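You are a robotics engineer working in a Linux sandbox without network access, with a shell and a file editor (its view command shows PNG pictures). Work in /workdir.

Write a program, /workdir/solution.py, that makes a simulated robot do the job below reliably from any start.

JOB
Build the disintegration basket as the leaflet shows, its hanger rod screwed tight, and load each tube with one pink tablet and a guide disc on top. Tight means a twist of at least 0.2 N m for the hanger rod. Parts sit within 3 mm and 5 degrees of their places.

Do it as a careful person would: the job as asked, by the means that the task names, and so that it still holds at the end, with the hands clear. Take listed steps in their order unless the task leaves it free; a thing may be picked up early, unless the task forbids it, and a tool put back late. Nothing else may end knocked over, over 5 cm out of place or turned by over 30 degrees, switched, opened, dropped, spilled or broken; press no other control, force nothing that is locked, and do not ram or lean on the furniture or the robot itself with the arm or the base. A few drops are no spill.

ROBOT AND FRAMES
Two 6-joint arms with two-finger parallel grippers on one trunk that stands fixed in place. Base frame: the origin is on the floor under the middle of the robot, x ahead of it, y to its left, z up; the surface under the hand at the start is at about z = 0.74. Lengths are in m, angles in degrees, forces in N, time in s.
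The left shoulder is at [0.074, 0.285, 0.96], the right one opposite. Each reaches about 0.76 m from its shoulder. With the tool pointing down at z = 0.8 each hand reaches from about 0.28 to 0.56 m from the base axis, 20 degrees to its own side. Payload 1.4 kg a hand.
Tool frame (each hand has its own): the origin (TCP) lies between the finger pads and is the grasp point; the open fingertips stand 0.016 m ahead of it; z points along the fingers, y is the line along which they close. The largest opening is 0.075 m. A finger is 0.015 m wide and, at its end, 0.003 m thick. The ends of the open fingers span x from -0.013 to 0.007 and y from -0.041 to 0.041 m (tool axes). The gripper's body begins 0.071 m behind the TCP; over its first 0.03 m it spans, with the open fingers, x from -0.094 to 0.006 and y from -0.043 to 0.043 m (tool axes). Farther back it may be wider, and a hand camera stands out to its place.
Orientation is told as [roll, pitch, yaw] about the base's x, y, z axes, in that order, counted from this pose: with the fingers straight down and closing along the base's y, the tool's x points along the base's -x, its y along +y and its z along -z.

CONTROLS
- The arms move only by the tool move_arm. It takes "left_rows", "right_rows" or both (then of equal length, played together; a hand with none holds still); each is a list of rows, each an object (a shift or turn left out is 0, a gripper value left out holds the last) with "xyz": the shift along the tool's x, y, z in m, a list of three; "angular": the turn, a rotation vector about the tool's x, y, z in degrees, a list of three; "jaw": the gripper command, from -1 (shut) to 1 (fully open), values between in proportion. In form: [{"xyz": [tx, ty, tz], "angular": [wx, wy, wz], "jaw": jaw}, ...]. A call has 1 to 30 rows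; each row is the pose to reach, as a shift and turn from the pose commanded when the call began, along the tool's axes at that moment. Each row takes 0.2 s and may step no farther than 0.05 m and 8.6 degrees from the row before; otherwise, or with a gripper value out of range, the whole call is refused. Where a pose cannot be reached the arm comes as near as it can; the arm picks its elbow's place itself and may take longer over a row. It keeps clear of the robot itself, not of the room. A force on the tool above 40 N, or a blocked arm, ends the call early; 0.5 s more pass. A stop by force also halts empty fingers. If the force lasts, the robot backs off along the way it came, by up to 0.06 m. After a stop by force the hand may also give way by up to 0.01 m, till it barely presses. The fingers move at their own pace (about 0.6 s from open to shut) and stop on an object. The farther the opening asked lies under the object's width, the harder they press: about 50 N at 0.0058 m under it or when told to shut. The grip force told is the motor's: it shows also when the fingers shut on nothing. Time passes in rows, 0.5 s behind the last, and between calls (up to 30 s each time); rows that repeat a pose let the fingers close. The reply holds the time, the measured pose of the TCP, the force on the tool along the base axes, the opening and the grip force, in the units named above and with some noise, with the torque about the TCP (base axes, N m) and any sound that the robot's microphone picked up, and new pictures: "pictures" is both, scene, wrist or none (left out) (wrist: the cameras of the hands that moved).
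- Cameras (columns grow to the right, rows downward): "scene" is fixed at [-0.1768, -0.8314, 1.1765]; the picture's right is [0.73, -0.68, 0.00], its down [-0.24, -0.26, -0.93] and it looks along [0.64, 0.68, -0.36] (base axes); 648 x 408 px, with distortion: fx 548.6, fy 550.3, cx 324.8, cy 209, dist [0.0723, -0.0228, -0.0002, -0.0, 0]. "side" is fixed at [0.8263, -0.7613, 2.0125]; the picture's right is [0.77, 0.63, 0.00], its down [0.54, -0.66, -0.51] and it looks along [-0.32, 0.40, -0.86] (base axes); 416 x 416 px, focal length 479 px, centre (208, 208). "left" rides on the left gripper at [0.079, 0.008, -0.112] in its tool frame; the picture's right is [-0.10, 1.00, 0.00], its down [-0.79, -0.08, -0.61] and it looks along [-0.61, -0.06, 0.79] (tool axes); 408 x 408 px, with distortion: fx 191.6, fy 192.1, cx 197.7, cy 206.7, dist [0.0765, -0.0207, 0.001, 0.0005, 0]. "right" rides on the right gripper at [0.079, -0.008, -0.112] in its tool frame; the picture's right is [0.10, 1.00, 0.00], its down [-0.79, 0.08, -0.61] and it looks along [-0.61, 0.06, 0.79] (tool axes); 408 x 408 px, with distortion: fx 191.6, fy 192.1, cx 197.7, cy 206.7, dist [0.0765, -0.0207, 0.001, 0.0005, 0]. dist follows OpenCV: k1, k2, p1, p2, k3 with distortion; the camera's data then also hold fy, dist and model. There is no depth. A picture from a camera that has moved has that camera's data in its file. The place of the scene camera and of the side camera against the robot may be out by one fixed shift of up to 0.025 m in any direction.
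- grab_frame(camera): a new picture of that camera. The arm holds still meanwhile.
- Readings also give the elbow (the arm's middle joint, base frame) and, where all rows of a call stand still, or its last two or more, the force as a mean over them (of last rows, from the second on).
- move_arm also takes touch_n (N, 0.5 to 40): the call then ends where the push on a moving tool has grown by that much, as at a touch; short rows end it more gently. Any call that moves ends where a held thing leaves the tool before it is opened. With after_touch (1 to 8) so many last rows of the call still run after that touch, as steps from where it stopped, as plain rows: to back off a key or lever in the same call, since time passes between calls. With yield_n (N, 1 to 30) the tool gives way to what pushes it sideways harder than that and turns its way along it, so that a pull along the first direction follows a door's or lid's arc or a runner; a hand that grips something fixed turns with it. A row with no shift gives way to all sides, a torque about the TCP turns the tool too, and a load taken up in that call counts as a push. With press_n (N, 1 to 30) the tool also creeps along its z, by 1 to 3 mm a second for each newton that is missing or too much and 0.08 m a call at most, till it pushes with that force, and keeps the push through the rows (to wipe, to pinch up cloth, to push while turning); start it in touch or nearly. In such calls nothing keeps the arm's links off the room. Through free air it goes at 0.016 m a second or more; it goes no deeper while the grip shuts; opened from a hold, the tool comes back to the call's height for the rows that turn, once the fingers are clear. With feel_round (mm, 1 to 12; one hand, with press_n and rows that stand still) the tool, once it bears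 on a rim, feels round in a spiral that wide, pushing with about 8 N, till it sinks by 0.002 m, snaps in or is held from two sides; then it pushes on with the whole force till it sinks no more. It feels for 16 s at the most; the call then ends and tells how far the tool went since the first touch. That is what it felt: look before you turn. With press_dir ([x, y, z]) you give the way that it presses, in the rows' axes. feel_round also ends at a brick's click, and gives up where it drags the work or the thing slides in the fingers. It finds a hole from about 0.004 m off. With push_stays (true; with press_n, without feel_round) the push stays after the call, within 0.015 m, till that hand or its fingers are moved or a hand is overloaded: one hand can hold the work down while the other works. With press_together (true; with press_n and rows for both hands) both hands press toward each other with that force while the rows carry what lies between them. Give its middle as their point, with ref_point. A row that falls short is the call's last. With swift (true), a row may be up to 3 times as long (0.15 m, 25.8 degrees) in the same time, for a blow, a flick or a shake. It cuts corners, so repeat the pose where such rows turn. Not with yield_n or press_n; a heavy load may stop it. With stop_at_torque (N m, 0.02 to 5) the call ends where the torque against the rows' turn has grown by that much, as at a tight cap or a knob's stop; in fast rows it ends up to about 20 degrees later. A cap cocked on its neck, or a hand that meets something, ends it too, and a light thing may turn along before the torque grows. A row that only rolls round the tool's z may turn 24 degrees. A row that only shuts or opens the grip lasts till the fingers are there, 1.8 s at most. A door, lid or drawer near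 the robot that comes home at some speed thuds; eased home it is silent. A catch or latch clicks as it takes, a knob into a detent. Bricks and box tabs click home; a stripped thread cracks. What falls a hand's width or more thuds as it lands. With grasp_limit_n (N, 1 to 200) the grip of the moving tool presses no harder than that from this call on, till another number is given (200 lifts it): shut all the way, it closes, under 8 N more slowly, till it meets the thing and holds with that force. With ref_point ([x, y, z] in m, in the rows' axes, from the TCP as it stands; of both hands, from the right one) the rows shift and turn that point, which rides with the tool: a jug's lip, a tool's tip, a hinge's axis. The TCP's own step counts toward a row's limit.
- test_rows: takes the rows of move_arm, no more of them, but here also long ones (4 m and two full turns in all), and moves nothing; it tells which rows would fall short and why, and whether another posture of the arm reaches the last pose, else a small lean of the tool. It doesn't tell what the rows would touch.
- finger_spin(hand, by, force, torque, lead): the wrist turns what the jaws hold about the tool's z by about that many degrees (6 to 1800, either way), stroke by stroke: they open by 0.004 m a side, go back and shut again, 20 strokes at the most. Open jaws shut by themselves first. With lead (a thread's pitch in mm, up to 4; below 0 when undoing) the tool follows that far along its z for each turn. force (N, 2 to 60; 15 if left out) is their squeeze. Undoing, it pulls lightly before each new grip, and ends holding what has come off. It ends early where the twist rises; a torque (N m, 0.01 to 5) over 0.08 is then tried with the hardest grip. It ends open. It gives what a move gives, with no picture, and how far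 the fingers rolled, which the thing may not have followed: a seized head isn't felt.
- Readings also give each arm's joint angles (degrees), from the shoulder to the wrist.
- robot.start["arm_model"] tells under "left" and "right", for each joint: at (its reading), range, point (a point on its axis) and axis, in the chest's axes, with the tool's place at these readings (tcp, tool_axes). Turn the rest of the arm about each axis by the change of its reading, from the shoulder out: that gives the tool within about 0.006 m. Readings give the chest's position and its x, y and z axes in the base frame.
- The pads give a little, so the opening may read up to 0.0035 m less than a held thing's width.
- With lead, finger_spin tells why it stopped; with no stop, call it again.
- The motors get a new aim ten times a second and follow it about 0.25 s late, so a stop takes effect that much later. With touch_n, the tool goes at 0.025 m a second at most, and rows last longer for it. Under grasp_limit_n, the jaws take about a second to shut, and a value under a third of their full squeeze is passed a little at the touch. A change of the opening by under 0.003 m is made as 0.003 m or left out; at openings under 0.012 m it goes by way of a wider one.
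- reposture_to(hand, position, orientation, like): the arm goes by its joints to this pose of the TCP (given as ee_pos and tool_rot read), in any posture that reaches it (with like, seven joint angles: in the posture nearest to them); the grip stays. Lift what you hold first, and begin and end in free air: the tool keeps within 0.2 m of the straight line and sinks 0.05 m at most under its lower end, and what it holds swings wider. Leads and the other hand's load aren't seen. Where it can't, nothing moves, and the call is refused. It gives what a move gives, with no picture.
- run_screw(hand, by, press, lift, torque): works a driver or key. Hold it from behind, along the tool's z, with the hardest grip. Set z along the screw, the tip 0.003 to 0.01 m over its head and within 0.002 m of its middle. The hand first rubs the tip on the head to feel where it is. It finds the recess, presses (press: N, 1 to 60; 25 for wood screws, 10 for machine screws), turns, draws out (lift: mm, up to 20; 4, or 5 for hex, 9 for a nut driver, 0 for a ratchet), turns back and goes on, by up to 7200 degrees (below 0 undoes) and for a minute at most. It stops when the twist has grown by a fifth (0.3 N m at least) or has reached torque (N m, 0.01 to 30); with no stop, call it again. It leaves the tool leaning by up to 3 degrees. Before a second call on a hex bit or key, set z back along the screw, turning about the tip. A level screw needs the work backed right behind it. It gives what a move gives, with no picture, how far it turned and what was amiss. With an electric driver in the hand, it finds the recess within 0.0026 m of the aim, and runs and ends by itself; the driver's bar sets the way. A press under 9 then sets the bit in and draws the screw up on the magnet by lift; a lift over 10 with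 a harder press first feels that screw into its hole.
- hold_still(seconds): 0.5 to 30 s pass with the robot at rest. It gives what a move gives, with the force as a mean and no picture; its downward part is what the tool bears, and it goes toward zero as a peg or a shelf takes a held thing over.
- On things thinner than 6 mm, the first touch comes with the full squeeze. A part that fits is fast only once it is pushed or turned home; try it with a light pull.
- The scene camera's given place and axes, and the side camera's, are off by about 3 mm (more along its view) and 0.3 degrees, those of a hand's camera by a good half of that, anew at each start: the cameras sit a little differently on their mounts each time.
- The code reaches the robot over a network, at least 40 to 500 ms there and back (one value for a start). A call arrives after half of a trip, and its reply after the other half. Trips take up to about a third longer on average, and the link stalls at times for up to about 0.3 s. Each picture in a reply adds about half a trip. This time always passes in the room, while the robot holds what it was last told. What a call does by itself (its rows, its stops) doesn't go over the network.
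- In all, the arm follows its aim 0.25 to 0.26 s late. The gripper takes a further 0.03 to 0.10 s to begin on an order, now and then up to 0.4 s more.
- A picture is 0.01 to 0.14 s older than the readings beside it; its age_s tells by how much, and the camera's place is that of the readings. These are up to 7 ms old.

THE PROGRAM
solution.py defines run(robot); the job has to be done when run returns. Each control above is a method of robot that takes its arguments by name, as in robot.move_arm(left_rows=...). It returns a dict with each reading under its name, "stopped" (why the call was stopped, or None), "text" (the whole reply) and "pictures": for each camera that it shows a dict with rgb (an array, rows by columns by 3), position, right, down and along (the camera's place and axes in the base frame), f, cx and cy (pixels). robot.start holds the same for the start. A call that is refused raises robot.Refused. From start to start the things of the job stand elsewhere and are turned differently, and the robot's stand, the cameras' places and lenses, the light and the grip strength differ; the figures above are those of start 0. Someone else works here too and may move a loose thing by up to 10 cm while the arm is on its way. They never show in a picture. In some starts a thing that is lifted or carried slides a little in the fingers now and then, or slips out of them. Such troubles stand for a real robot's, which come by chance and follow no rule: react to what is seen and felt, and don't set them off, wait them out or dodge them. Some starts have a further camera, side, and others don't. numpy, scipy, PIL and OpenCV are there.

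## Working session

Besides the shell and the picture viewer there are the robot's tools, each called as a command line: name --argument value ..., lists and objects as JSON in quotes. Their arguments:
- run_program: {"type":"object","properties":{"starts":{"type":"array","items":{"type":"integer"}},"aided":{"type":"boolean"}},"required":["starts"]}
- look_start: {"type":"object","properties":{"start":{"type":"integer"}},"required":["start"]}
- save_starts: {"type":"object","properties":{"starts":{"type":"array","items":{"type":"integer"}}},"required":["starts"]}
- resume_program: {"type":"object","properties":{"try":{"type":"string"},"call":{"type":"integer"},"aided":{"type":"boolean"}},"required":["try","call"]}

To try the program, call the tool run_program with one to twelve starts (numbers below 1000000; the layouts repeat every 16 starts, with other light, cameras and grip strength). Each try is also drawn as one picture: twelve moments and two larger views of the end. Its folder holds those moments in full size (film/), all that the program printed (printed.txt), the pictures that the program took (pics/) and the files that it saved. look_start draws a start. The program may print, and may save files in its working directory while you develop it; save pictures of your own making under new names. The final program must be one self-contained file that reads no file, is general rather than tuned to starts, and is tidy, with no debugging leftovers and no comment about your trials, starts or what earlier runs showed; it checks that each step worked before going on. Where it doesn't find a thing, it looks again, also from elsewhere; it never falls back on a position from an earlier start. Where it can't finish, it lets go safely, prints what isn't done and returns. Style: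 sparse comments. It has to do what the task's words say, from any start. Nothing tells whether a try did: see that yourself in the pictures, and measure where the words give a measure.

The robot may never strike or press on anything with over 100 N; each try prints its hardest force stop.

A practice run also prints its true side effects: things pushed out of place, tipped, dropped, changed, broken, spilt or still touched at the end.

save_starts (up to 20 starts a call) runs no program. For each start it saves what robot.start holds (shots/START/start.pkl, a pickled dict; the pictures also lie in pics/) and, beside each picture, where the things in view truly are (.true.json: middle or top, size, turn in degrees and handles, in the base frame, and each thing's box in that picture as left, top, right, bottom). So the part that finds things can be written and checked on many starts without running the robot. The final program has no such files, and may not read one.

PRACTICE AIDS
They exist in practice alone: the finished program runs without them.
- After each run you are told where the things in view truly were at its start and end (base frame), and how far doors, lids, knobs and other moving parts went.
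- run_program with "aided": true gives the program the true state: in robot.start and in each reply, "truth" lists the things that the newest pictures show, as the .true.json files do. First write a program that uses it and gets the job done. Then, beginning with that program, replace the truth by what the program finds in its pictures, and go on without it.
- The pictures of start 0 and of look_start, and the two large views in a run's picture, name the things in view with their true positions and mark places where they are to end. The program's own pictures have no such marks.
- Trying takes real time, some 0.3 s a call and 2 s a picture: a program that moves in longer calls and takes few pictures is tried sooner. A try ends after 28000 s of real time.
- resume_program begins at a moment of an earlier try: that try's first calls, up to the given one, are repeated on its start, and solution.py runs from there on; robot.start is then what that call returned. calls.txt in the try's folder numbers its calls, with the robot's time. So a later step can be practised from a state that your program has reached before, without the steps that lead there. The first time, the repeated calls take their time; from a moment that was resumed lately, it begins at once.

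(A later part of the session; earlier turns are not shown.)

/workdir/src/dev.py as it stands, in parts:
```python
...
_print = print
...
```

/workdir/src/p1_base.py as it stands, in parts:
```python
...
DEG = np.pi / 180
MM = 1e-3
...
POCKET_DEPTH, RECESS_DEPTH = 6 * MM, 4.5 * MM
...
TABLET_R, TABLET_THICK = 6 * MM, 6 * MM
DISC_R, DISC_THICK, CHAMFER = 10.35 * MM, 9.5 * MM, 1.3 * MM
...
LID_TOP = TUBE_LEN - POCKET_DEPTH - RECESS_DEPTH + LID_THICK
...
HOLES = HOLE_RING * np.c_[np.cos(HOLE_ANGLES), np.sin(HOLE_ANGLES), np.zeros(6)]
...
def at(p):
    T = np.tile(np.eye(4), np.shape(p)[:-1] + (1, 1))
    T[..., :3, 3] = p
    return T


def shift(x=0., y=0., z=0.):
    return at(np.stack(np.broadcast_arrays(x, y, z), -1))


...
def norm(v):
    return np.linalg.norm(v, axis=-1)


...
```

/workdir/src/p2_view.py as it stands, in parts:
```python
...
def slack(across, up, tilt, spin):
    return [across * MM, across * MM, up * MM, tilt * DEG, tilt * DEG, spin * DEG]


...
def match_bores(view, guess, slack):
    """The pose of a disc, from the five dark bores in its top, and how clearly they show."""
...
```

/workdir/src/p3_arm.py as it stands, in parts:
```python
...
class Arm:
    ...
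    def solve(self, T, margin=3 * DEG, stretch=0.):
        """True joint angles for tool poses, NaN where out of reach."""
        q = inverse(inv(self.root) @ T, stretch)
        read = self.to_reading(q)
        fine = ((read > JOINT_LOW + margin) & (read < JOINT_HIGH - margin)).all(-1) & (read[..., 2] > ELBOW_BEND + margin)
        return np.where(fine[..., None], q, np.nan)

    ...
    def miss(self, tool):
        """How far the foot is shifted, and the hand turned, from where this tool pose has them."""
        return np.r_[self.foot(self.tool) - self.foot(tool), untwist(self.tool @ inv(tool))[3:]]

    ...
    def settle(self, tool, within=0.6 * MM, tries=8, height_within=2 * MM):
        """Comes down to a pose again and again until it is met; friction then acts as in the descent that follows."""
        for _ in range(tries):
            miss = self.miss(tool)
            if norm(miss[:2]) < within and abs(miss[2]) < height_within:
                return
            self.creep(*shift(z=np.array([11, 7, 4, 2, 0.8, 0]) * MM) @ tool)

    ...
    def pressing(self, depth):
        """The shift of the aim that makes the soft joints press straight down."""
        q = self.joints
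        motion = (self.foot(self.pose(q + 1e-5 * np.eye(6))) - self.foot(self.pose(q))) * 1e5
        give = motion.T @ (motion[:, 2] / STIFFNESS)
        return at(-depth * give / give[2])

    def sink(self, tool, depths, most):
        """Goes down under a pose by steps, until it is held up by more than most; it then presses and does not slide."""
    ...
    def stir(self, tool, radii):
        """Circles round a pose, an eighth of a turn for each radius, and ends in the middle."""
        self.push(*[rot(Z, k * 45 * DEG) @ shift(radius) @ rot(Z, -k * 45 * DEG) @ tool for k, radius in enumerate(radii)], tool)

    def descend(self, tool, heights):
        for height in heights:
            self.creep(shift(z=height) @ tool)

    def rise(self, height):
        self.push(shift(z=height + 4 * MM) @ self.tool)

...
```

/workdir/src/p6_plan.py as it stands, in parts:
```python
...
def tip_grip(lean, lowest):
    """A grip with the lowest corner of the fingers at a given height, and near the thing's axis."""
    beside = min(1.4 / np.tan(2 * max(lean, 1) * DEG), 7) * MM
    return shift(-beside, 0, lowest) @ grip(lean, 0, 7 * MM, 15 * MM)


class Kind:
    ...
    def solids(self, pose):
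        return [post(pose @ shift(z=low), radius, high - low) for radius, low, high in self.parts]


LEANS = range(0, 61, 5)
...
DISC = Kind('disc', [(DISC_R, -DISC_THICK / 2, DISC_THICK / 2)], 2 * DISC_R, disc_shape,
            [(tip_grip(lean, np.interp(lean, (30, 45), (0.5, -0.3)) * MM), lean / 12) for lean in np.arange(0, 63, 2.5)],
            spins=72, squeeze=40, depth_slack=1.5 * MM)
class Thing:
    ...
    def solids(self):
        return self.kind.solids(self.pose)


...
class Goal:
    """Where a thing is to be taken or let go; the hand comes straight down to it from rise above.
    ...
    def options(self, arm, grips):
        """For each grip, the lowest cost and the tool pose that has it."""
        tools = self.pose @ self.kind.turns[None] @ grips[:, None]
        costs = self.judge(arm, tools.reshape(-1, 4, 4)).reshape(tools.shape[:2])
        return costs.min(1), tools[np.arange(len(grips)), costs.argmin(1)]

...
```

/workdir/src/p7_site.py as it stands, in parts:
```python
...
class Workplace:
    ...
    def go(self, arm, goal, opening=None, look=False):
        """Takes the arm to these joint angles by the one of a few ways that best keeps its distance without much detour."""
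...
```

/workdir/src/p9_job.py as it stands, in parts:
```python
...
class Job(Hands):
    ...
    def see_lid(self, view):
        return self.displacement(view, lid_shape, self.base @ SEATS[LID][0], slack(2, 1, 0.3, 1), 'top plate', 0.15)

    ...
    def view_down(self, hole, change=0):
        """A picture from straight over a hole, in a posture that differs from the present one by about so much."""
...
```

```bash
cd /workdir; cat src/dev.py build.py src/z_run.py src/x_5.py; sed -n 1,58p src/p3_arm.py; tail -5 runs/053_start149/dbg.txt | cut -c1-150; tail -12 runs/053_start149/calls.txt | cut -c1-120; ls runs/053_start149 | tail -50 | tr '\n' ' '
```

```text
# ================================================================ development only
import pickle as _pickle, time as _time, traceback as _tb, io as _io, base64 as _b64, sys as _sys
np.set_printoptions(precision=2, suppress=True, linewidth=200)
_print = print
RESUME = None


class Halt(Exception):
    pass


def print(*a, **k):
    if 'file' in k: return _print(*a, **k)
    with open('dbg.txt', 'a') as f: _print(*a, file=f, **k)


class _P(_pickle.Pickler):
    def persistent_id(s, o):
        if isinstance(o, Logged): return 'robot'
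        if isinstance(o, dict) and 'stopped' in o and 'text' in o: return 'reply'
        if isinstance(o, (type, Kind)):
            return next((n for n, v in globals().items() if v is o and n != 'SimpleNamespace'), None)


def undump(data, robot):
    u = _pickle.Unpickler(_io.BytesIO(data))
    u.persistent_load = lambda n: robot if n == 'robot' else robot.start if n == 'reply' else globals()[n]
    return u.load()


class Logged:
    def __init__(s, robot, first=0):
        s._r = robot; s.start = robot.start; s.Refused = robot.Refused; s.log = [('start', {}, robot.start)]; s.tag = ''; s.first = first

    def __getattr__(s, name):
        def call(**kw):
            rep = getattr(s._r, name)(**kw)
            s.log.append((name, dict(kw, tag=s.tag), dict(rep)))
            return rep
        return call

    @property
    def n(s): return s.first + len(s.log) - 1

    setbacks = 0

    def setback(s):
        s.setbacks += 1
        if s.setbacks > 7: raise Halt

    def disc(s, arm):
        return [(round(t['centre'][0] * 1e3), round(t['centre'][1] * 1e3), round(t['centre'][2] * 1e3), t['tilt']) for t in arm.reply.get('truth', []) if 'disc' in t['name'] and t['centre'][2] > 0.83]

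    def dump(s, job):
        with open(f'st{s.n}.pkl', 'wb') as f: _P(f).dump(job)
        print('DUMP', s.n)

    def save(s, **extra):
        _pickle.dump(dict(log=s.log, first=s.first, **extra), open('log.pkl', 'wb'))


def main(job):
    if job.base is None: job.set_up()
    job.work()
    job.finish()
    _print('undone', job.undone())


def run(robot):
    robot = Logged(robot, RESUME[0] if RESUME else 0)
    job = undump(_b64.b64decode(RESUME[1]), robot) if RESUME else Job(robot)
    try:
        main(job)
    except Halt:
        pass
    except Exception:
        _tb.print_exc(file=_sys.stdout)
    robot.dump(job)
    robot.save()
import sys,glob,re,base64
# build.py final | dev [x_name] [run:call]
parts=sorted(glob.glob('src/p[0-9]*.py'))
final=sys.argv[1]=='final'
extra=['src/z_run.py'] if final else ['src/dev.py']+['src/'+a+'.py' for a in sys.argv[1:] if a.startswith('x_')]
s=''.join(open(f).read() for f in parts+extra)
if final: s=''.join(l for l in s.splitlines(True) if not l.rstrip().endswith('#D'))
for a in sys.argv[1:]:
    if ':' in a:
        r,c=a.split(':');f=glob.glob(f'runs/{r}*/st{c}.pkl')[-1]
        s+=f'\nRESUME = ({c}, {base64.b64encode(open(f,"rb").read())!r})\n'
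open('solution.py','w').write(s)
compile(s,'solution.py','exec')


def run(robot):
    job = Job(robot)
    try:
        job.set_up()
        job.work()
    except Exception as error:
        print('Stopped:', error)
    job.finish()
    print('Not done: ' + '; '.join(job.undone()) if job.undone() else 'The basket is built and loaded.')


def main(job):
    robot = job.robot
    arm = job.active
    hub = at(job.base[:3, 3])
    arm.jaws(0, 6, grasp_limit_n=40)
    arm.lead = -arm.miss(arm.pose(arm.to_true(arm.aim)))
    T0 = arm.tool
    knob = at((T0 @ shift(z=.009))[:3, 3])
    print(arm.opening, arm.reply['right_finger_force'], arm.reply['right_torque'])
    for k in range(1, 16):
        arm.glide(np.array([knob @ rot(Z, -k * DEG) @ inv(knob) @ T0] * 2))
        print('STEP', k, untwist(arm.tool @ inv(T0))[3:] / DEG, arm.reply['right_torque'], arm.reply['right_wrist_force'], (arm.reading - arm.aim) / DEG, arm.reply['text'][-200:] if 'sound' in arm.reply['text'] else '')
        if abs(arm.reply['right_torque'][2]) > .42: break
    print(arm.reply['text'])
    arm.aim = arm.reading
    arm.jaws(ROD.width + GAPE)
    arm.lead[:] = 0
    arm.rise(.04)
    arm.look()


# ---------------------------------------------------------------- moving

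RUN_UP = np.array([0.8, 0, 0, 0, 0.8, 0.8]) * DEG
SWING_PLAY = 0.3 * DEG
STIFFNESS = np.array([80, 80, 80, 40, 10, 10])
LEVERS = np.array([0.5, 0.55, 0.4, 0.25, 0.2, 0.05])
MOST_LEAD = np.repeat([16 * MM, 4 * DEG], 3)


def straight(start, end, step):
    """Poses along a straight line, without its start."""
    move = untwist(inv(start) @ end)
    count = int(max(norm(move[:3]) / step, norm(move[3:]) / (170 * DEG * step))) + 1
    return start @ twist(move * np.linspace(0, 1, count + 1)[1:, None])


def eased(joints, paces):
    """Rows along a path of joint angles, none longer than the pace at its place; the arm swings if that changes fast."""
    gone = np.r_[0, np.cumsum(norm(np.diff(joints, axis=0) * LEVERS))]
    paces = (paces + 0.4 * abs(gone[:, None] - gone)).min(1)
    time = np.r_[0, np.cumsum(2 * np.diff(gone) / (paces[1:] + paces[:-1]))]
    ticks = np.linspace(0, time[-1], int(time[-1]) + 2)[1:]
    return np.transpose([np.interp(ticks, time, angles) for angles in joints.T])


class Arm:
    """An arm whose true joint angles are its readings plus offsets that the camera finds."""

    def __init__(self, robot, side):
        self.robot, self.side = robot, side
        self.outward = 1 if side == 'left' else -1
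        self.told_root = np.array(robot.start['chest position']) + [0.06, 0.3 * self.outward, 0]
        self.root, self.offset, self.mount = at(self.told_root), np.zeros(6), CAMERA_MOUNT[side]
        self.reading, self.slack = np.zeros(6), 0.
        self.take(robot.start)
        self.aim, self.lead, self.aim_in_doubt = self.reading, np.zeros(6), False
        self.hold, self.held = None, None
        self.bench_colour = np.ones(3, np.float32)

    def take(self, reply):
        self.reply = reply
        roll, pitch, yaw = np.array(reply[self.side + '_tool_rot']) * DEG
        read = at(reply[self.side + '_ee_pos'] - self.told_root) @ rot(Z, yaw) @ rot(Y, pitch) @ rot(X, roll) @ DOWN
        before, self.reading = self.reading, inverse(read)
        if np.isnan(self.reading).any():
            self.reading[1:4] = np.array(reply[self.side + '_joint angles'])[[1, 3, 4]] * DEG
        self.slack = np.clip(self.slack + self.reading[0] - before[0], 0, SWING_PLAY)
        self.opening = reply[self.side + '_width']

    def to_true(self, reading):
        return reading + self.offset + sag(reading)

    def to_reading(self, q):
        return q - self.offset - sag(q - self.offset)

    @property
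  top plate 0.59 106 [-0.43  0.06 -1.5 ] [-0.42 -0.09  0.45]
  DOWN 4 0.04 0.22 0.02 33 [ -1.22  -0.44 143.45] [('e disc', 0.776, 39), ('tablet', 0.763, 179)]
   glide [ 0.93  0.96 -1.25  0.09 -0.17  0.04] lead [-0.04 -0.73 -1.61 -0.   -0.    0.  ] 0.06 [-3.2, -2.0, -0.9] 
  go right 7 30 -35 [ 226. -398. 1000.] [-30.  -5. 105.  81.   0.   0.]
DUMP 1145
1134 2881.1 s grab_frame
1135 2883.0 s move_arm
1136 2886.7 s move_arm
1137 2890.7 s move_arm
1138 2892.0 s move_arm
1139 2893.9 s move_arm
1140 2895.7 s move_arm
1141 2901.1 s move_arm
1142 2902.7 s move_arm
1143 2905.0 s move_arm
1144 2910.1 s move_arm
1145 2913.4 s move_arm
calls.txt dbg.txt film film.png log.pkl pics printed.txt solution.py st1000.pkl st1033.pkl st1074.pkl st1107.pkl st1145.pkl st139.pkl st167.pkl st197.pkl st236.pkl st258.pkl st302.pkl st333.pkl st363.pkl st400.pkl st431.pkl st466.pkl st511.pkl st528.pkl st55.pkl st559.pkl st616.pkl st708.pkl st737.pkl st766.pkl st792.pkl st820.pkl st849.pkl st877.pkl st89.pkl st902.pkl st939.pkl 
```

```bash
cd /workdir; grep -n -A42 "^def match_bores" src/p2_view.py; grep -nE "^[A-Z_, ]+ = " src/p1_base.py | head -40; cat t111.py | head -20; python t111.py 2>&1 | head -12 | cut -c1-220
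```

```text
294:def match_bores(view, guess, slack):
295-    """The pose of a disc, from the five dark bores in its top, and how clearly they show."""
296-    lines = np.ones((1, 7)), np.ones((5, 1)), np.eye(5), np.eye(5)[::-1]
297-    light = np.minimum.reduce([cv2.morphologyEx(view.grey, cv2.MORPH_CLOSE, np.uint8(line)) for line in lines])
298-    spots = cv2.GaussianBlur(1 - view.grey / (light + 0.01), (0, 0), 0.6)
299-    random = np.random.default_rng(0)
300-    x, spins = random.normal(size=(30000, 6)), random.uniform(0, np.pi / 2, 30000)
301-    for spread in (0.25, 0.15, 0.08, 0.04, 0.02, 0):
302-        poses = guess @ twist(x @ slack.T) @ rot(Z, spins)
303-        darkness = np.maximum(sample(spots, view.pixel(carry(poses, BORES)), cv2.INTER_CUBIC), 0)
304-        best = np.argsort(0.001 * norm(x) ** 2 - np.sqrt(darkness).mean(1))[:300]
305-        pose, clearness = poses[best[0]], np.sort(darkness[best[0]])[1]
306-        x = np.repeat(x[best], 15, 0) + spread * random.normal(size=(4500, 6))
307-        spins = np.repeat(spins[best], 15) + 0.4 * spread * random.normal(size=4500)
308-    return pose, clearness
17:DEG = np.pi / 180
18:MM = 1e-3
19:X, Y, Z = 0, 1, 2
21:TABLE = 0.74
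22:PLATE_R, HOLE_RING = 48 * MM, 31 * MM
23:PLATE_Z = TABLE + 26 * MM
24:POCKET_DEPTH, RECESS_DEPTH = 6 * MM, 4.5 * MM
25:TUBE_R, WALL_R, TUBE_LEN = 13 * MM, 11.8 * MM, 77.5 * MM
26:LID_THICK, HUB_R, HUB_HEIGHT = 9 * MM, 12.3 * MM, 15 * MM
27:TABLET_R, TABLET_THICK = 6 * MM, 6 * MM
28:DISC_R, DISC_THICK, CHAMFER = 10.35 * MM, 9.5 * MM, 1.3 * MM
29:ROD_R, ROD_LEN, KNOB_R, KNOB_HEIGHT, BUTTON_HEIGHT = 6 * MM, 85 * MM, 13 * MM, 15.5 * MM, 18 * MM
30:HOLDER, DISC_RACK = (60 * MM, 60 * MM, 40 * MM), (270 * MM, 110 * MM, 6 * MM)
31:HOLDER_FLOOR, RAIL_OFFSET = 5 * MM, 30 * MM
32:LID_TOP = TUBE_LEN - POCKET_DEPTH - RECESS_DEPTH + LID_THICK
33:HUB_TOP = LID_TOP + HUB_HEIGHT
34:HOLE_ANGLES = (90 + 60 * np.arange(6)) * DEG
35:HOLES = HOLE_RING * np.c_[np.cos(HOLE_ANGLES), np.sin(HOLE_ANGLES), np.zeros(6)]
36:BORES = np.array([[0, 0, 4.75], [6, 0, 4.75], [0, 6, 4.75], [-6, 0, 4.75], [0, -6, 4.75]]) * MM
47:    T = np.tile(np.eye(4), np.shape(angle) + (1, 1))
55:    T = np.tile(np.eye(4), np.shape(p)[:-1] + (1, 1))
67:    T = at(v[..., :3])
105:DOWN = np.diag([-1., 1., -1., 1.])
115:UPPER_ARM, FOREARM, ELBOW_BEND, WRIST = 0.264, 0.2523, 0.24, 0.0742
116:WRIST_TO_TCP = np.array([0.044, 0, 0.1664])
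117:JOINT_LOW = np.array([-148, -88, 2, -88, -88, -118]) * DEG
118:JOINT_HIGH = np.array([148, 118, 175, 88, 88, 118]) * DEG
119:MAX_OPENING = 75 * MM
120:CAMERA_MOUNT = {
142:    M = rot(Z, -swing) @ T
144:    N = rot(Y, -dip) @ M
186:FINGER, PALM = finger_points(), palm_balls()
187:FINGERTIP = np.array([7, 0, 14.3]) * MM
import glob,re
rows=[]
for f in sorted(glob.glob('runs/04[5-9]*/dbg.txt')+glob.glob('runs/05*/dbg.txt')):
    for l in open(f):
        m=re.match(r'  DOWN (\d) (\S+) (\S+) (\S+) (\d+) \[(.*?)\] (.*)',l)
        if m:
            tr=eval(m[7]); d=[t for t in tr if t[0].endswith('disc')]
            rows.append((f.split('/')[1],float(m[2]),float(m[3]),float(m[4]),int(m[5]),d,[t for t in tr if not t[0].endswith('disc')]))
import numpy as np
cls={}
for r in rows:
    d=r[5]
    c='nodisc' if not d else 'stuck' if max(x[1] for x in d)>.8 else 'flat' if d[0][1]<.773 else 'tumbled'
    cls.setdefault(c,[]).append(r)
for c,v in cls.items():
    a=np.array([r[1:4] for r in v]);print(c,len(v),'pink',np.quantile(a[:,0],[0,.05,.5,.95,1]),'flat',np.quantile(a[:,1],[0,.05,.5,.95,1]),'stuck',np.quantile(a[:,2],[0,.05,.5,.95,1]))
for r in cls['stuck']: print(r[:5],r[5])
for r in cls.get('tumbled',[]): print('T',r[:5],r[5])
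for r in cls['nodisc']:
    if r[1]<.25: print('N',r)
nodisc 138 pink [-0.01  0.03  0.48  0.51  0.53] flat [0.01 0.01 0.01 0.66 0.89] stuck [0.01  0.01  0.03  0.413 0.72 ]
flat 90 pink [-0.02  0.    0.03  0.05  0.05] flat [0.16  0.288 0.57  0.77  0.86 ] stuck [0.01 0.01 0.02 0.12 0.19]
stuck 25 pink [-0.01   0.012  0.03   0.04   0.11 ] flat [0.01 0.01 0.01 0.02 0.02] stuck [0.28  0.382 0.62  0.748 0.77 ]
tumbled 2 pink [0.04 0.04 0.04 0.04 0.04] flat [0.15   0.1535 0.185  0.2165 0.22  ] stuck [0.02   0.0205 0.025  0.0295 0.03  ]
('049_start120', 0.04, 0.01, 0.59, 14) [('e disc', 0.839, 14)]
('049_start120', 0.04, 0.01, 0.72, 14) [('e disc', 0.839, 19)]
('049_start125', 0.11, 0.01, 0.61, 19) [('e disc', 0.838, 19)]
('050_start129', 0.04, 0.01, 0.73, 16) [('e disc', 0.839, 14)]
('050_start129', 0.04, 0.01, 0.72, 14) [('e disc', 0.839, 14)]
('050_start132', 0.01, 0.01, 0.69, 14) [('e disc', 0.839, 13)]
('050_start134', 0.04, 0.02, 0.6, 18) [('e disc', 0.839, 14)]
('050_start134', -0.01, 0.01, 0.75, 19) [('e disc', 0.839, 22)]
```

```bash
cd /workdir; cat > src/x_jig.py <<'E'


def main(job):
    robot = job.robot
    k = 4
    hole = job.base @ shift(z=LID_TOP) @ at(HOLES[k])
    def state(name, n=1):
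        for j in range(n):
            job.failures.append((None, np.zeros(3)))
            view = job.view_down(hole, 90 * DEG * (j > 0))
            mouth = job.see_lid(view) @ hole
            top = mouth @ shift(z=TABLET_THICK - POCKET_DEPTH - LID_TOP)
            flat = match_bores(view, top @ shift(z=DISC_THICK / 2), np.diag(slack(1, 2, 3, 0.01)))[1]
            p, tilted = match_bores(view, top @ shift(z=9 * MM), np.diag(slack(0.5, 2, 25, 0.01)))
            _print(name, robot.n, round(flat, 2), round(tilted, 2), round(np.arccos(p[2, 2]) / DEG), ((view.eye - hole[:3, 3]) * 1e3).round(), [(t['centre'][2], t['tilt']) for t in view.arm.reply.get('truth', []) if 'disc' in t['name'] and norm(t['centre'][:2] - hole[:2, 3]) < 0.018])
    state('start', 4)
    robot.hold_still(seconds=30); robot.hold_still(seconds=30); robot.hold_still(seconds=30)
    state('waited')
    goal = Goal(DISC, hole @ shift(z=-DISC_THICK / 2), job.solids(), 0.031, -DISC.width)
    grips = np.array([tip_grip(lean, DISC_THICK / 2 + 4 * MM) for lean in LEANS])
    cost, arm, tool = min(((cost + lean / 20 + 2 * (arm is not job.active), arm, tool)
                           for arm in job.arms for cost, tool, lean in zip(*goal.options(arm, grips), LEANS)), key=lambda option: option[0])
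    for depth, radius in ((8, 4), (8, 8), (8, 14)):
        view = job.go(arm, arm.solve(shift(z=0.03) @ tool), 0, look=True)
        start = job.see_lid(view) @ shift(z=-4 * MM) @ tool
        arm.descend(start, (0.015, 0.009, 0.006))
        arm.settle(shift(z=0.006) @ start, MM, 2)
        arm.sink(start, np.arange(0, depth, 2) * MM, 3 * MM)
        _print('in', arm.miss(start)[:3] * 1e3)
        for _ in range(2):
            arm.stir(arm.pressing(3 * MM) @ at(arm.miss(start)[:3]) @ start, np.full(16, radius * MM))
            _print('stirred', arm.miss(start)[:3] * 1e3, arm.reply[arm.side + '_wrist_force'])
        arm.rise(0.025)
        state(f'stir {radius}')
E
python build.py dev x_jig 053_start149:1145; grep -n -B1 -A8 "^def tip_grip" src/p6_plan.py
```

```text
53-
54:def tip_grip(lean, lowest):
55-    """A grip with the lowest corner of the fingers at a given height, and near the thing's axis."""
56-    beside = min(1.4 / np.tan(2 * max(lean, 1) * DEG), 7) * MM
57-    return shift(-beside, 0, lowest) @ grip(lean, 0, 7 * MM, 15 * MM)
58-
59-
60-class Kind:
61-    """A kind of part: its cylinders (radius, bottom, top), how it looks, and the grips that suit it, each with a cost.
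62-    The jaws close on it to shut at the least, so that a tablet on its edge is not crushed."""
```

resume_program --try "053_start149" --call 1145 --aided true

```text
start 149: the program ran to its end; ended at 3168 s after 62 calls; force stops 0; side effects: none; picture: runs/054_start149/film.png
truly, at the start (base frame, m): basket tube middle [0.432, 0.055, 0.779], turned 114.0 degrees; pink test tablet middle [0.371, -0.474, 0.743], turned 2.0 degrees; guide disc middle [0.553, -0.216, 0.759], turned -94.0 degrees; basket tube middle [0.708, 0.024, 0.753], turned -176.0 degrees; pink test tablet middle [0.474, -0.058, 0.746], turned -90.0 degrees; guide disc middle [0.55, -0.262, 0.759], turned -94.0 degrees; basket tube middle [0.664, -0.142, 0.779], turned 58.0 degrees; pink test tablet middle [0.714, -0.255, 0.743], turned 175.0 degrees; guide disc middle [0.547, -0.308, 0.759], turned -94.0 degrees; basket tube middle [0.738, 0.158, 0.753], turned -53.0 degrees; pink test tablet middle [0.371, -0.235, 0.743], turned 53.0 degrees; guide disc middle [0.544, -0.354, 0.759], turned -94.0 degrees; basket tube middle [0.577, 0.341, 0.779], turned -168.0 degrees; pink test tablet middle [0.406, -0.365, 0.743], turned -32.0 degrees; guide disc middle [0.54, -0.4, 0.759], turned -94.0 degrees; basket tube middle [0.373, -0.09, 0.779], turned 16.0 degrees
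truly, at the end (base frame, m): basket tube middle [0.576, -0.045, 0.799], turned 134.0 degrees; pink test tablet middle [0.551, -0.028, 0.763], turned 44.0 degrees; guide disc middle [0.576, -0.077, 0.771], turned -44.0 degrees; basket tube middle [0.549, -0.091, 0.799], turned 153.0 degrees; guide disc middle [0.576, -0.045, 0.771], turned -70.0 degrees; basket tube middle [0.523, -0.045, 0.799], turned 76.0 degrees; guide disc middle [0.522, -0.076, 0.771], turned -68.0 degrees; basket tube middle [0.55, -0.029, 0.799], turned 141.0 degrees; pink test tablet middle [0.551, -0.092, 0.763], turned 53.0 degrees; guide disc middle [0.523, -0.044, 0.771], turned -104.0 degrees; basket tube middle [0.523, -0.076, 0.799], turned 131.0 degrees; guide disc middle [0.549, -0.091, 0.771], turned 2.0 degrees; basket tube middle [0.576, -0.076, 0.799], turned 5.0 degrees; guide disc middle [0.549, -0.029, 0.771], turned -81.0 degrees; top plate middle [0.549, -0.061, 0.845], turned 90.0 degrees; hanger rod middle [0.55, -0.061, 0.83], turned -74.0 degrees
start 1147 0.15 0.73 39 [ -2.  -1. 100.] [(0.776, 39)]
start 1148 0.1 0.79 39 [-0.  2. 96.] [(0.776, 39)]
start 1149 0.23 0.69 39 [  0.   0. 101.] [(0.776, 39)]
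start 1150 0.11 0.77 40 [ 1.  3. 97.] [(0.776, 39)]
waited 1154 0.11 0.8 39 [  0.   1. 103.] [(0.776, 39)]
in [-1.28 -1.39 -7.52]
stirred [-3.04 -1.88 -9.41] [9.8, 3.2, 1.3]
stirred [ -3.32  -0.68 -10.88] [9.5, 2.9, 1.1]
stir 4 1170 0.83 0.82 10 [ -0.   1. 103.] [(0.771, 0)]
in [-2.87 -0.57 -7.54]
stirred [ -3.7   -0.89 -11.41] [3.1, 1.2, -0.5]
stirred [ -0.57  -3.23 -13.31] [4.3, 1.4, 0.8]
stir 8 1187 0.84 0.84 8 [ 2.  2. 99.] [(0.771, 0)]
in [-0.66 -0.71 -5.63]
stirred [  1.28  -4.67 -11.73] [3.6, 0.5, -0.1]
stirred [  1.24  -3.29 -16.09] [8.0, 3.1, 0.7]
stir 14 1207 0.82 0.82 12 [-1.  1. 96.] [(0.771, 0)]
```

```bash
cd /workdir; cat off.py; cat t105.py; cat sub.py; ls runs | tail -22 | tr '\n' ' '
```

```text
import glob,sys,os,json
exec(''.join(open(f).read() for f in sorted(glob.glob('/workdir/src/p[0-9]*.py'))+['/workdir/src/dev.py']));print=_print
def load(run):
    d=_pickle.load(open(glob.glob(f'/workdir/runs/{run}/log.pkl')[-1],'rb'));L=d['log']
    class R: start=L[0][2]
    arms=[Arm(R,s) for s in('left','right')];V=[]
    for i,(name,kw,rep) in enumerate(L):
        for a in arms:
            if a.side+'_width' in rep: a.take(rep)
            if i and a.side in (rep.get('pictures') or {}):
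                v=View(a,rep['pictures'][a.side]);v.tag=kw.get('tag');v.i=i;v.rep=rep;V.append(v)
    return arms,V,d
def truth(d):
    T={}
    for name,kw,rep in d['log']:
        for t in rep.get('truth',[]): T[(t['name'],tuple(np.round(t['centre'],2)))]=t
    return list(T.values())
def save(f,im): cv2.imwrite(f,np.clip(im,0,255).astype(np.uint8)[...,::-1] if im.ndim==3 else np.clip(im,0,255).astype(np.uint8))
def tile(ims,cols):
    ims=list(ims)+[ims[0]*0]*(-len(ims)%cols)
    return np.vstack([np.hstack(ims[k:k+cols]) for k in range(0,len(ims),cols)])
def calibrated(run):
    arms,V,d=load(run);C=Calibration(arms,np.ones((2,3)))
    for v in V:
        f=spot_base(v)
        if f:C.add(v,f)
    C.solve()
    for v in V:v.update()
    return arms,V,d,C
def lay(k):
    """calibrated survey of layout k; truth in my frame"""
    run=f'00[67]_start{k+16}';arms,V,d=load(run);c=_pickle.load(open('/workdir/v/cal16.pkl','rb'))[k];C=Calibration(arms,np.ones((2,3)));C.x=c['x']
    for arm,*e in zip(arms,*C.errors(C.x)): arm.root,arm.offset,arm.mount=e
    for v in V:v.update()
    g=inv(_pickle.load(open('/workdir/v/gauge.pkl','rb'))[run])
    T=[dict(t,p=carry(g,np.array([t['centre']]))[0]) for t in c['truth']]
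    return arms,V,C,T
_lay=lay
def lay(k):
    arms,V,C,T=_lay(k)
    balance_colours(V,C.base)
    return arms,V,C,T
def state(run,call=None):
    fs=glob.glob(f'/workdir/runs/{run}*/st*.pkl');f=max(fs,key=lambda f:int(f.split('/st')[-1][:-4])) if call is None else [f for f in fs if f.endswith(f'/st{call}.pkl')][-1]
    class R: start={}
    return undump(open(f,'rb').read(),R)
def replay(run):
    """job at the end, and the views of the run with its calibration"""
    job=state(run);d=_pickle.load(open(glob.glob(f'/workdir/runs/{run}*/log.pkl')[-1],'rb'));V=[]
    for i,(name,kw,rep) in enumerate(d['log']):
        for a in job.arms:
            if a.side+'_width' in rep: a.take(rep)
            rows=kw.get(a.side+'_rows')
            if rows and kw.get('pictures'): a.slack=0.
            if i and a.side in (rep.get('pictures') or {}):
                v=View(a,rep['pictures'][a.side]);v.tag=kw.get('tag');v.i=i+d.get('first',0);v.rep=rep;V.append(v)
    return job,V,d
def crop(v,p,size=(96,96),S=5,gain=1.3,fits=()):
    u=v.pixel(np.array(p)[None])[0].round();w,h=size
    im=cv2.resize(cv2.getRectSubPix(v.rgb,size,(float(u[0])+.5,float(u[1])+.5)),None,fx=S,fy=S,interpolation=cv2.INTER_CUBIC)*gain
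    for (shape,T),c in zip(fits,[(255,0,0),(255,255,0),(0,255,0),(255,0,255)]):
        for pts in shape(carry(inv(T),v.eye[None])[0]).values():
            for q in (v.pixel(carry(T,pts[0]))-u+[w/2-1,h/2-1]+.5)*S: cv2.circle(im,tuple(q.round().astype(int).tolist()),1,c,-1)
    cv2.putText(im,f'{getattr(v,"i","")} {getattr(v,"tag","")}',(3,14),0,.5,(255,255,0),1)
    return im
def surveyed(run):
    """job with the first stock-taking's views"""
    job,V,d=replay(run)
    n=min(int(f.split('/st')[-1][:-4]) for f in glob.glob(f'/workdir/runs/{run}*/st*.pkl'))
    return state(run,n),[v for v in V if v.i<=n],d
def lazy(run):
    """job, log and a generator of views"""
    job=state(run);d=_pickle.load(open(glob.glob(f'/workdir/runs/{run}*/log.pkl')[-1],'rb'))
    def gen(lo=0,hi=1e9,tags=None):
        for i,(name,kw,rep) in enumerate(d['log']):
            for a in job.arms:
                if a.side+'_width' in rep: a.take(rep)
                if kw.get(a.side+'_rows') and kw.get('pictures'): a.slack=0.
                c=i+d.get('first',0)
                if i and a.side in (rep.get('pictures') or {}) and lo<=c<=hi and (tags is None or kw.get('tag') in tags):
                    v=View(a,rep['pictures'][a.side]);v.tag=kw.get('tag');v.i=c;v.rep=rep;yield v
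    return job,gen,d

class Stop(BaseException): pass
def rerun(run,call,until,d=None):
    """the job from a dumped state on a robot that repeats the logged replies"""
    d=d or _pickle.load(open(glob.glob(f'/workdir/runs/{run}*/log.pkl')[-1],'rb'));L=d['log'];first=d.get('first',0)
    class Rep:
        class Refused(Exception): pass
        start=next(L[k][2] for k in range(call-first,-1,-1) if 'time' in L[k][2]) if 'time' in L[call-first][2] else L[call-first][2]
        tag='';n=call
        def __getattr__(s,name):
            def f(**kw):
                s.n+=1
                if s.n>until or s.n-first>=len(L) or L[s.n-first][0]!=name: raise Stop
                return L[s.n-first][2]
            return f
        def dump(s,j): pass
        def setback(s): pass
        def disc(s,a): return ''
    r=Rep();r.start=dict(L[call-first][2])
    job=undump(open(glob.glob(f'/workdir/runs/{run}*/st{call}.pkl')[-1],'rb').read(),r)
    return job
from off import *
import resource,time
from PIL import Image
def pics(run,lo=1,hi=10**9):
    for f in sorted(glob.glob(f'runs/{run}/pics/*_left.json')+glob.glob(f'runs/{run}/pics/*_right.json')):
        n,side=os.path.basename(f)[:-5].split('_')
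        if lo<=int(n)<=hi: yield int(n),side,dict(json.load(open(f)),rgb=np.array(Image.open(f[:-5]+'.png').convert('RGB')))
class R:
    start=dict({'chest position':[0.0001,0.0002,0.9602]},**{s+k:v for s in('left','right') for k,v in(('_tool_rot',[0,0,0]),('_ee_pos',np.array([.3,.26*(1 if s=='left' else -1),.97])),('_width',0.))})
job=Job(R);V=[]
for n,side,p in pics('044_start120'):
    V.append(View(job.arms[side=='right'],p))
print(len(V))
C=Calibration(job.arms,[spot_fingertip([v for v in V if v.arm is a]) for a in job.arms])
for v in V:
    f=spot_base(v)
    if f:C.add(v,f)
C.solve();C.solve();job.base=C.base
for v in V:v.update()
balance_colours(V,job.base)
mem=lambda s:print(s,resource.getrusage(0).ru_maxrss//1024,'MB',round(time.process_time(),1),flush=True)
mem('cal')
plan=Plan(V,job.base,-0.27,0.36,0.64)
for k,f in FINDERS.items():
    r=f(plan);mem(k.name)
job.take_stock(V,True);mem('stock')
def sub(f,a,b):
    f=f if '/' in f else __import__('glob').glob(f'/workdir/src/{f}*.py')[0]
    s=open(f).read();assert s.count(a)>=1,(f,a);open(f,'w').write(s.replace(a,b))
def between(f,a,b,new):
    f=f if '/' in f else __import__('glob').glob(f'/workdir/src/{f}*.py')[0]
    s=open(f).read();i=s.index(a);j=s.index(b,i) if b else len(s);open(f,'w').write(s[:i]+new+s[j:])
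049_start124 049_start125 049_start128 049_start131 050_start126 050_start127 050_start129 050_start130 050_start132 050_start133 050_start134 050_start135 051_start127 052_start127 052_start135 053_start137 053_start138 053_start139 053_start142 053_start143 053_start149 054_start149 
```

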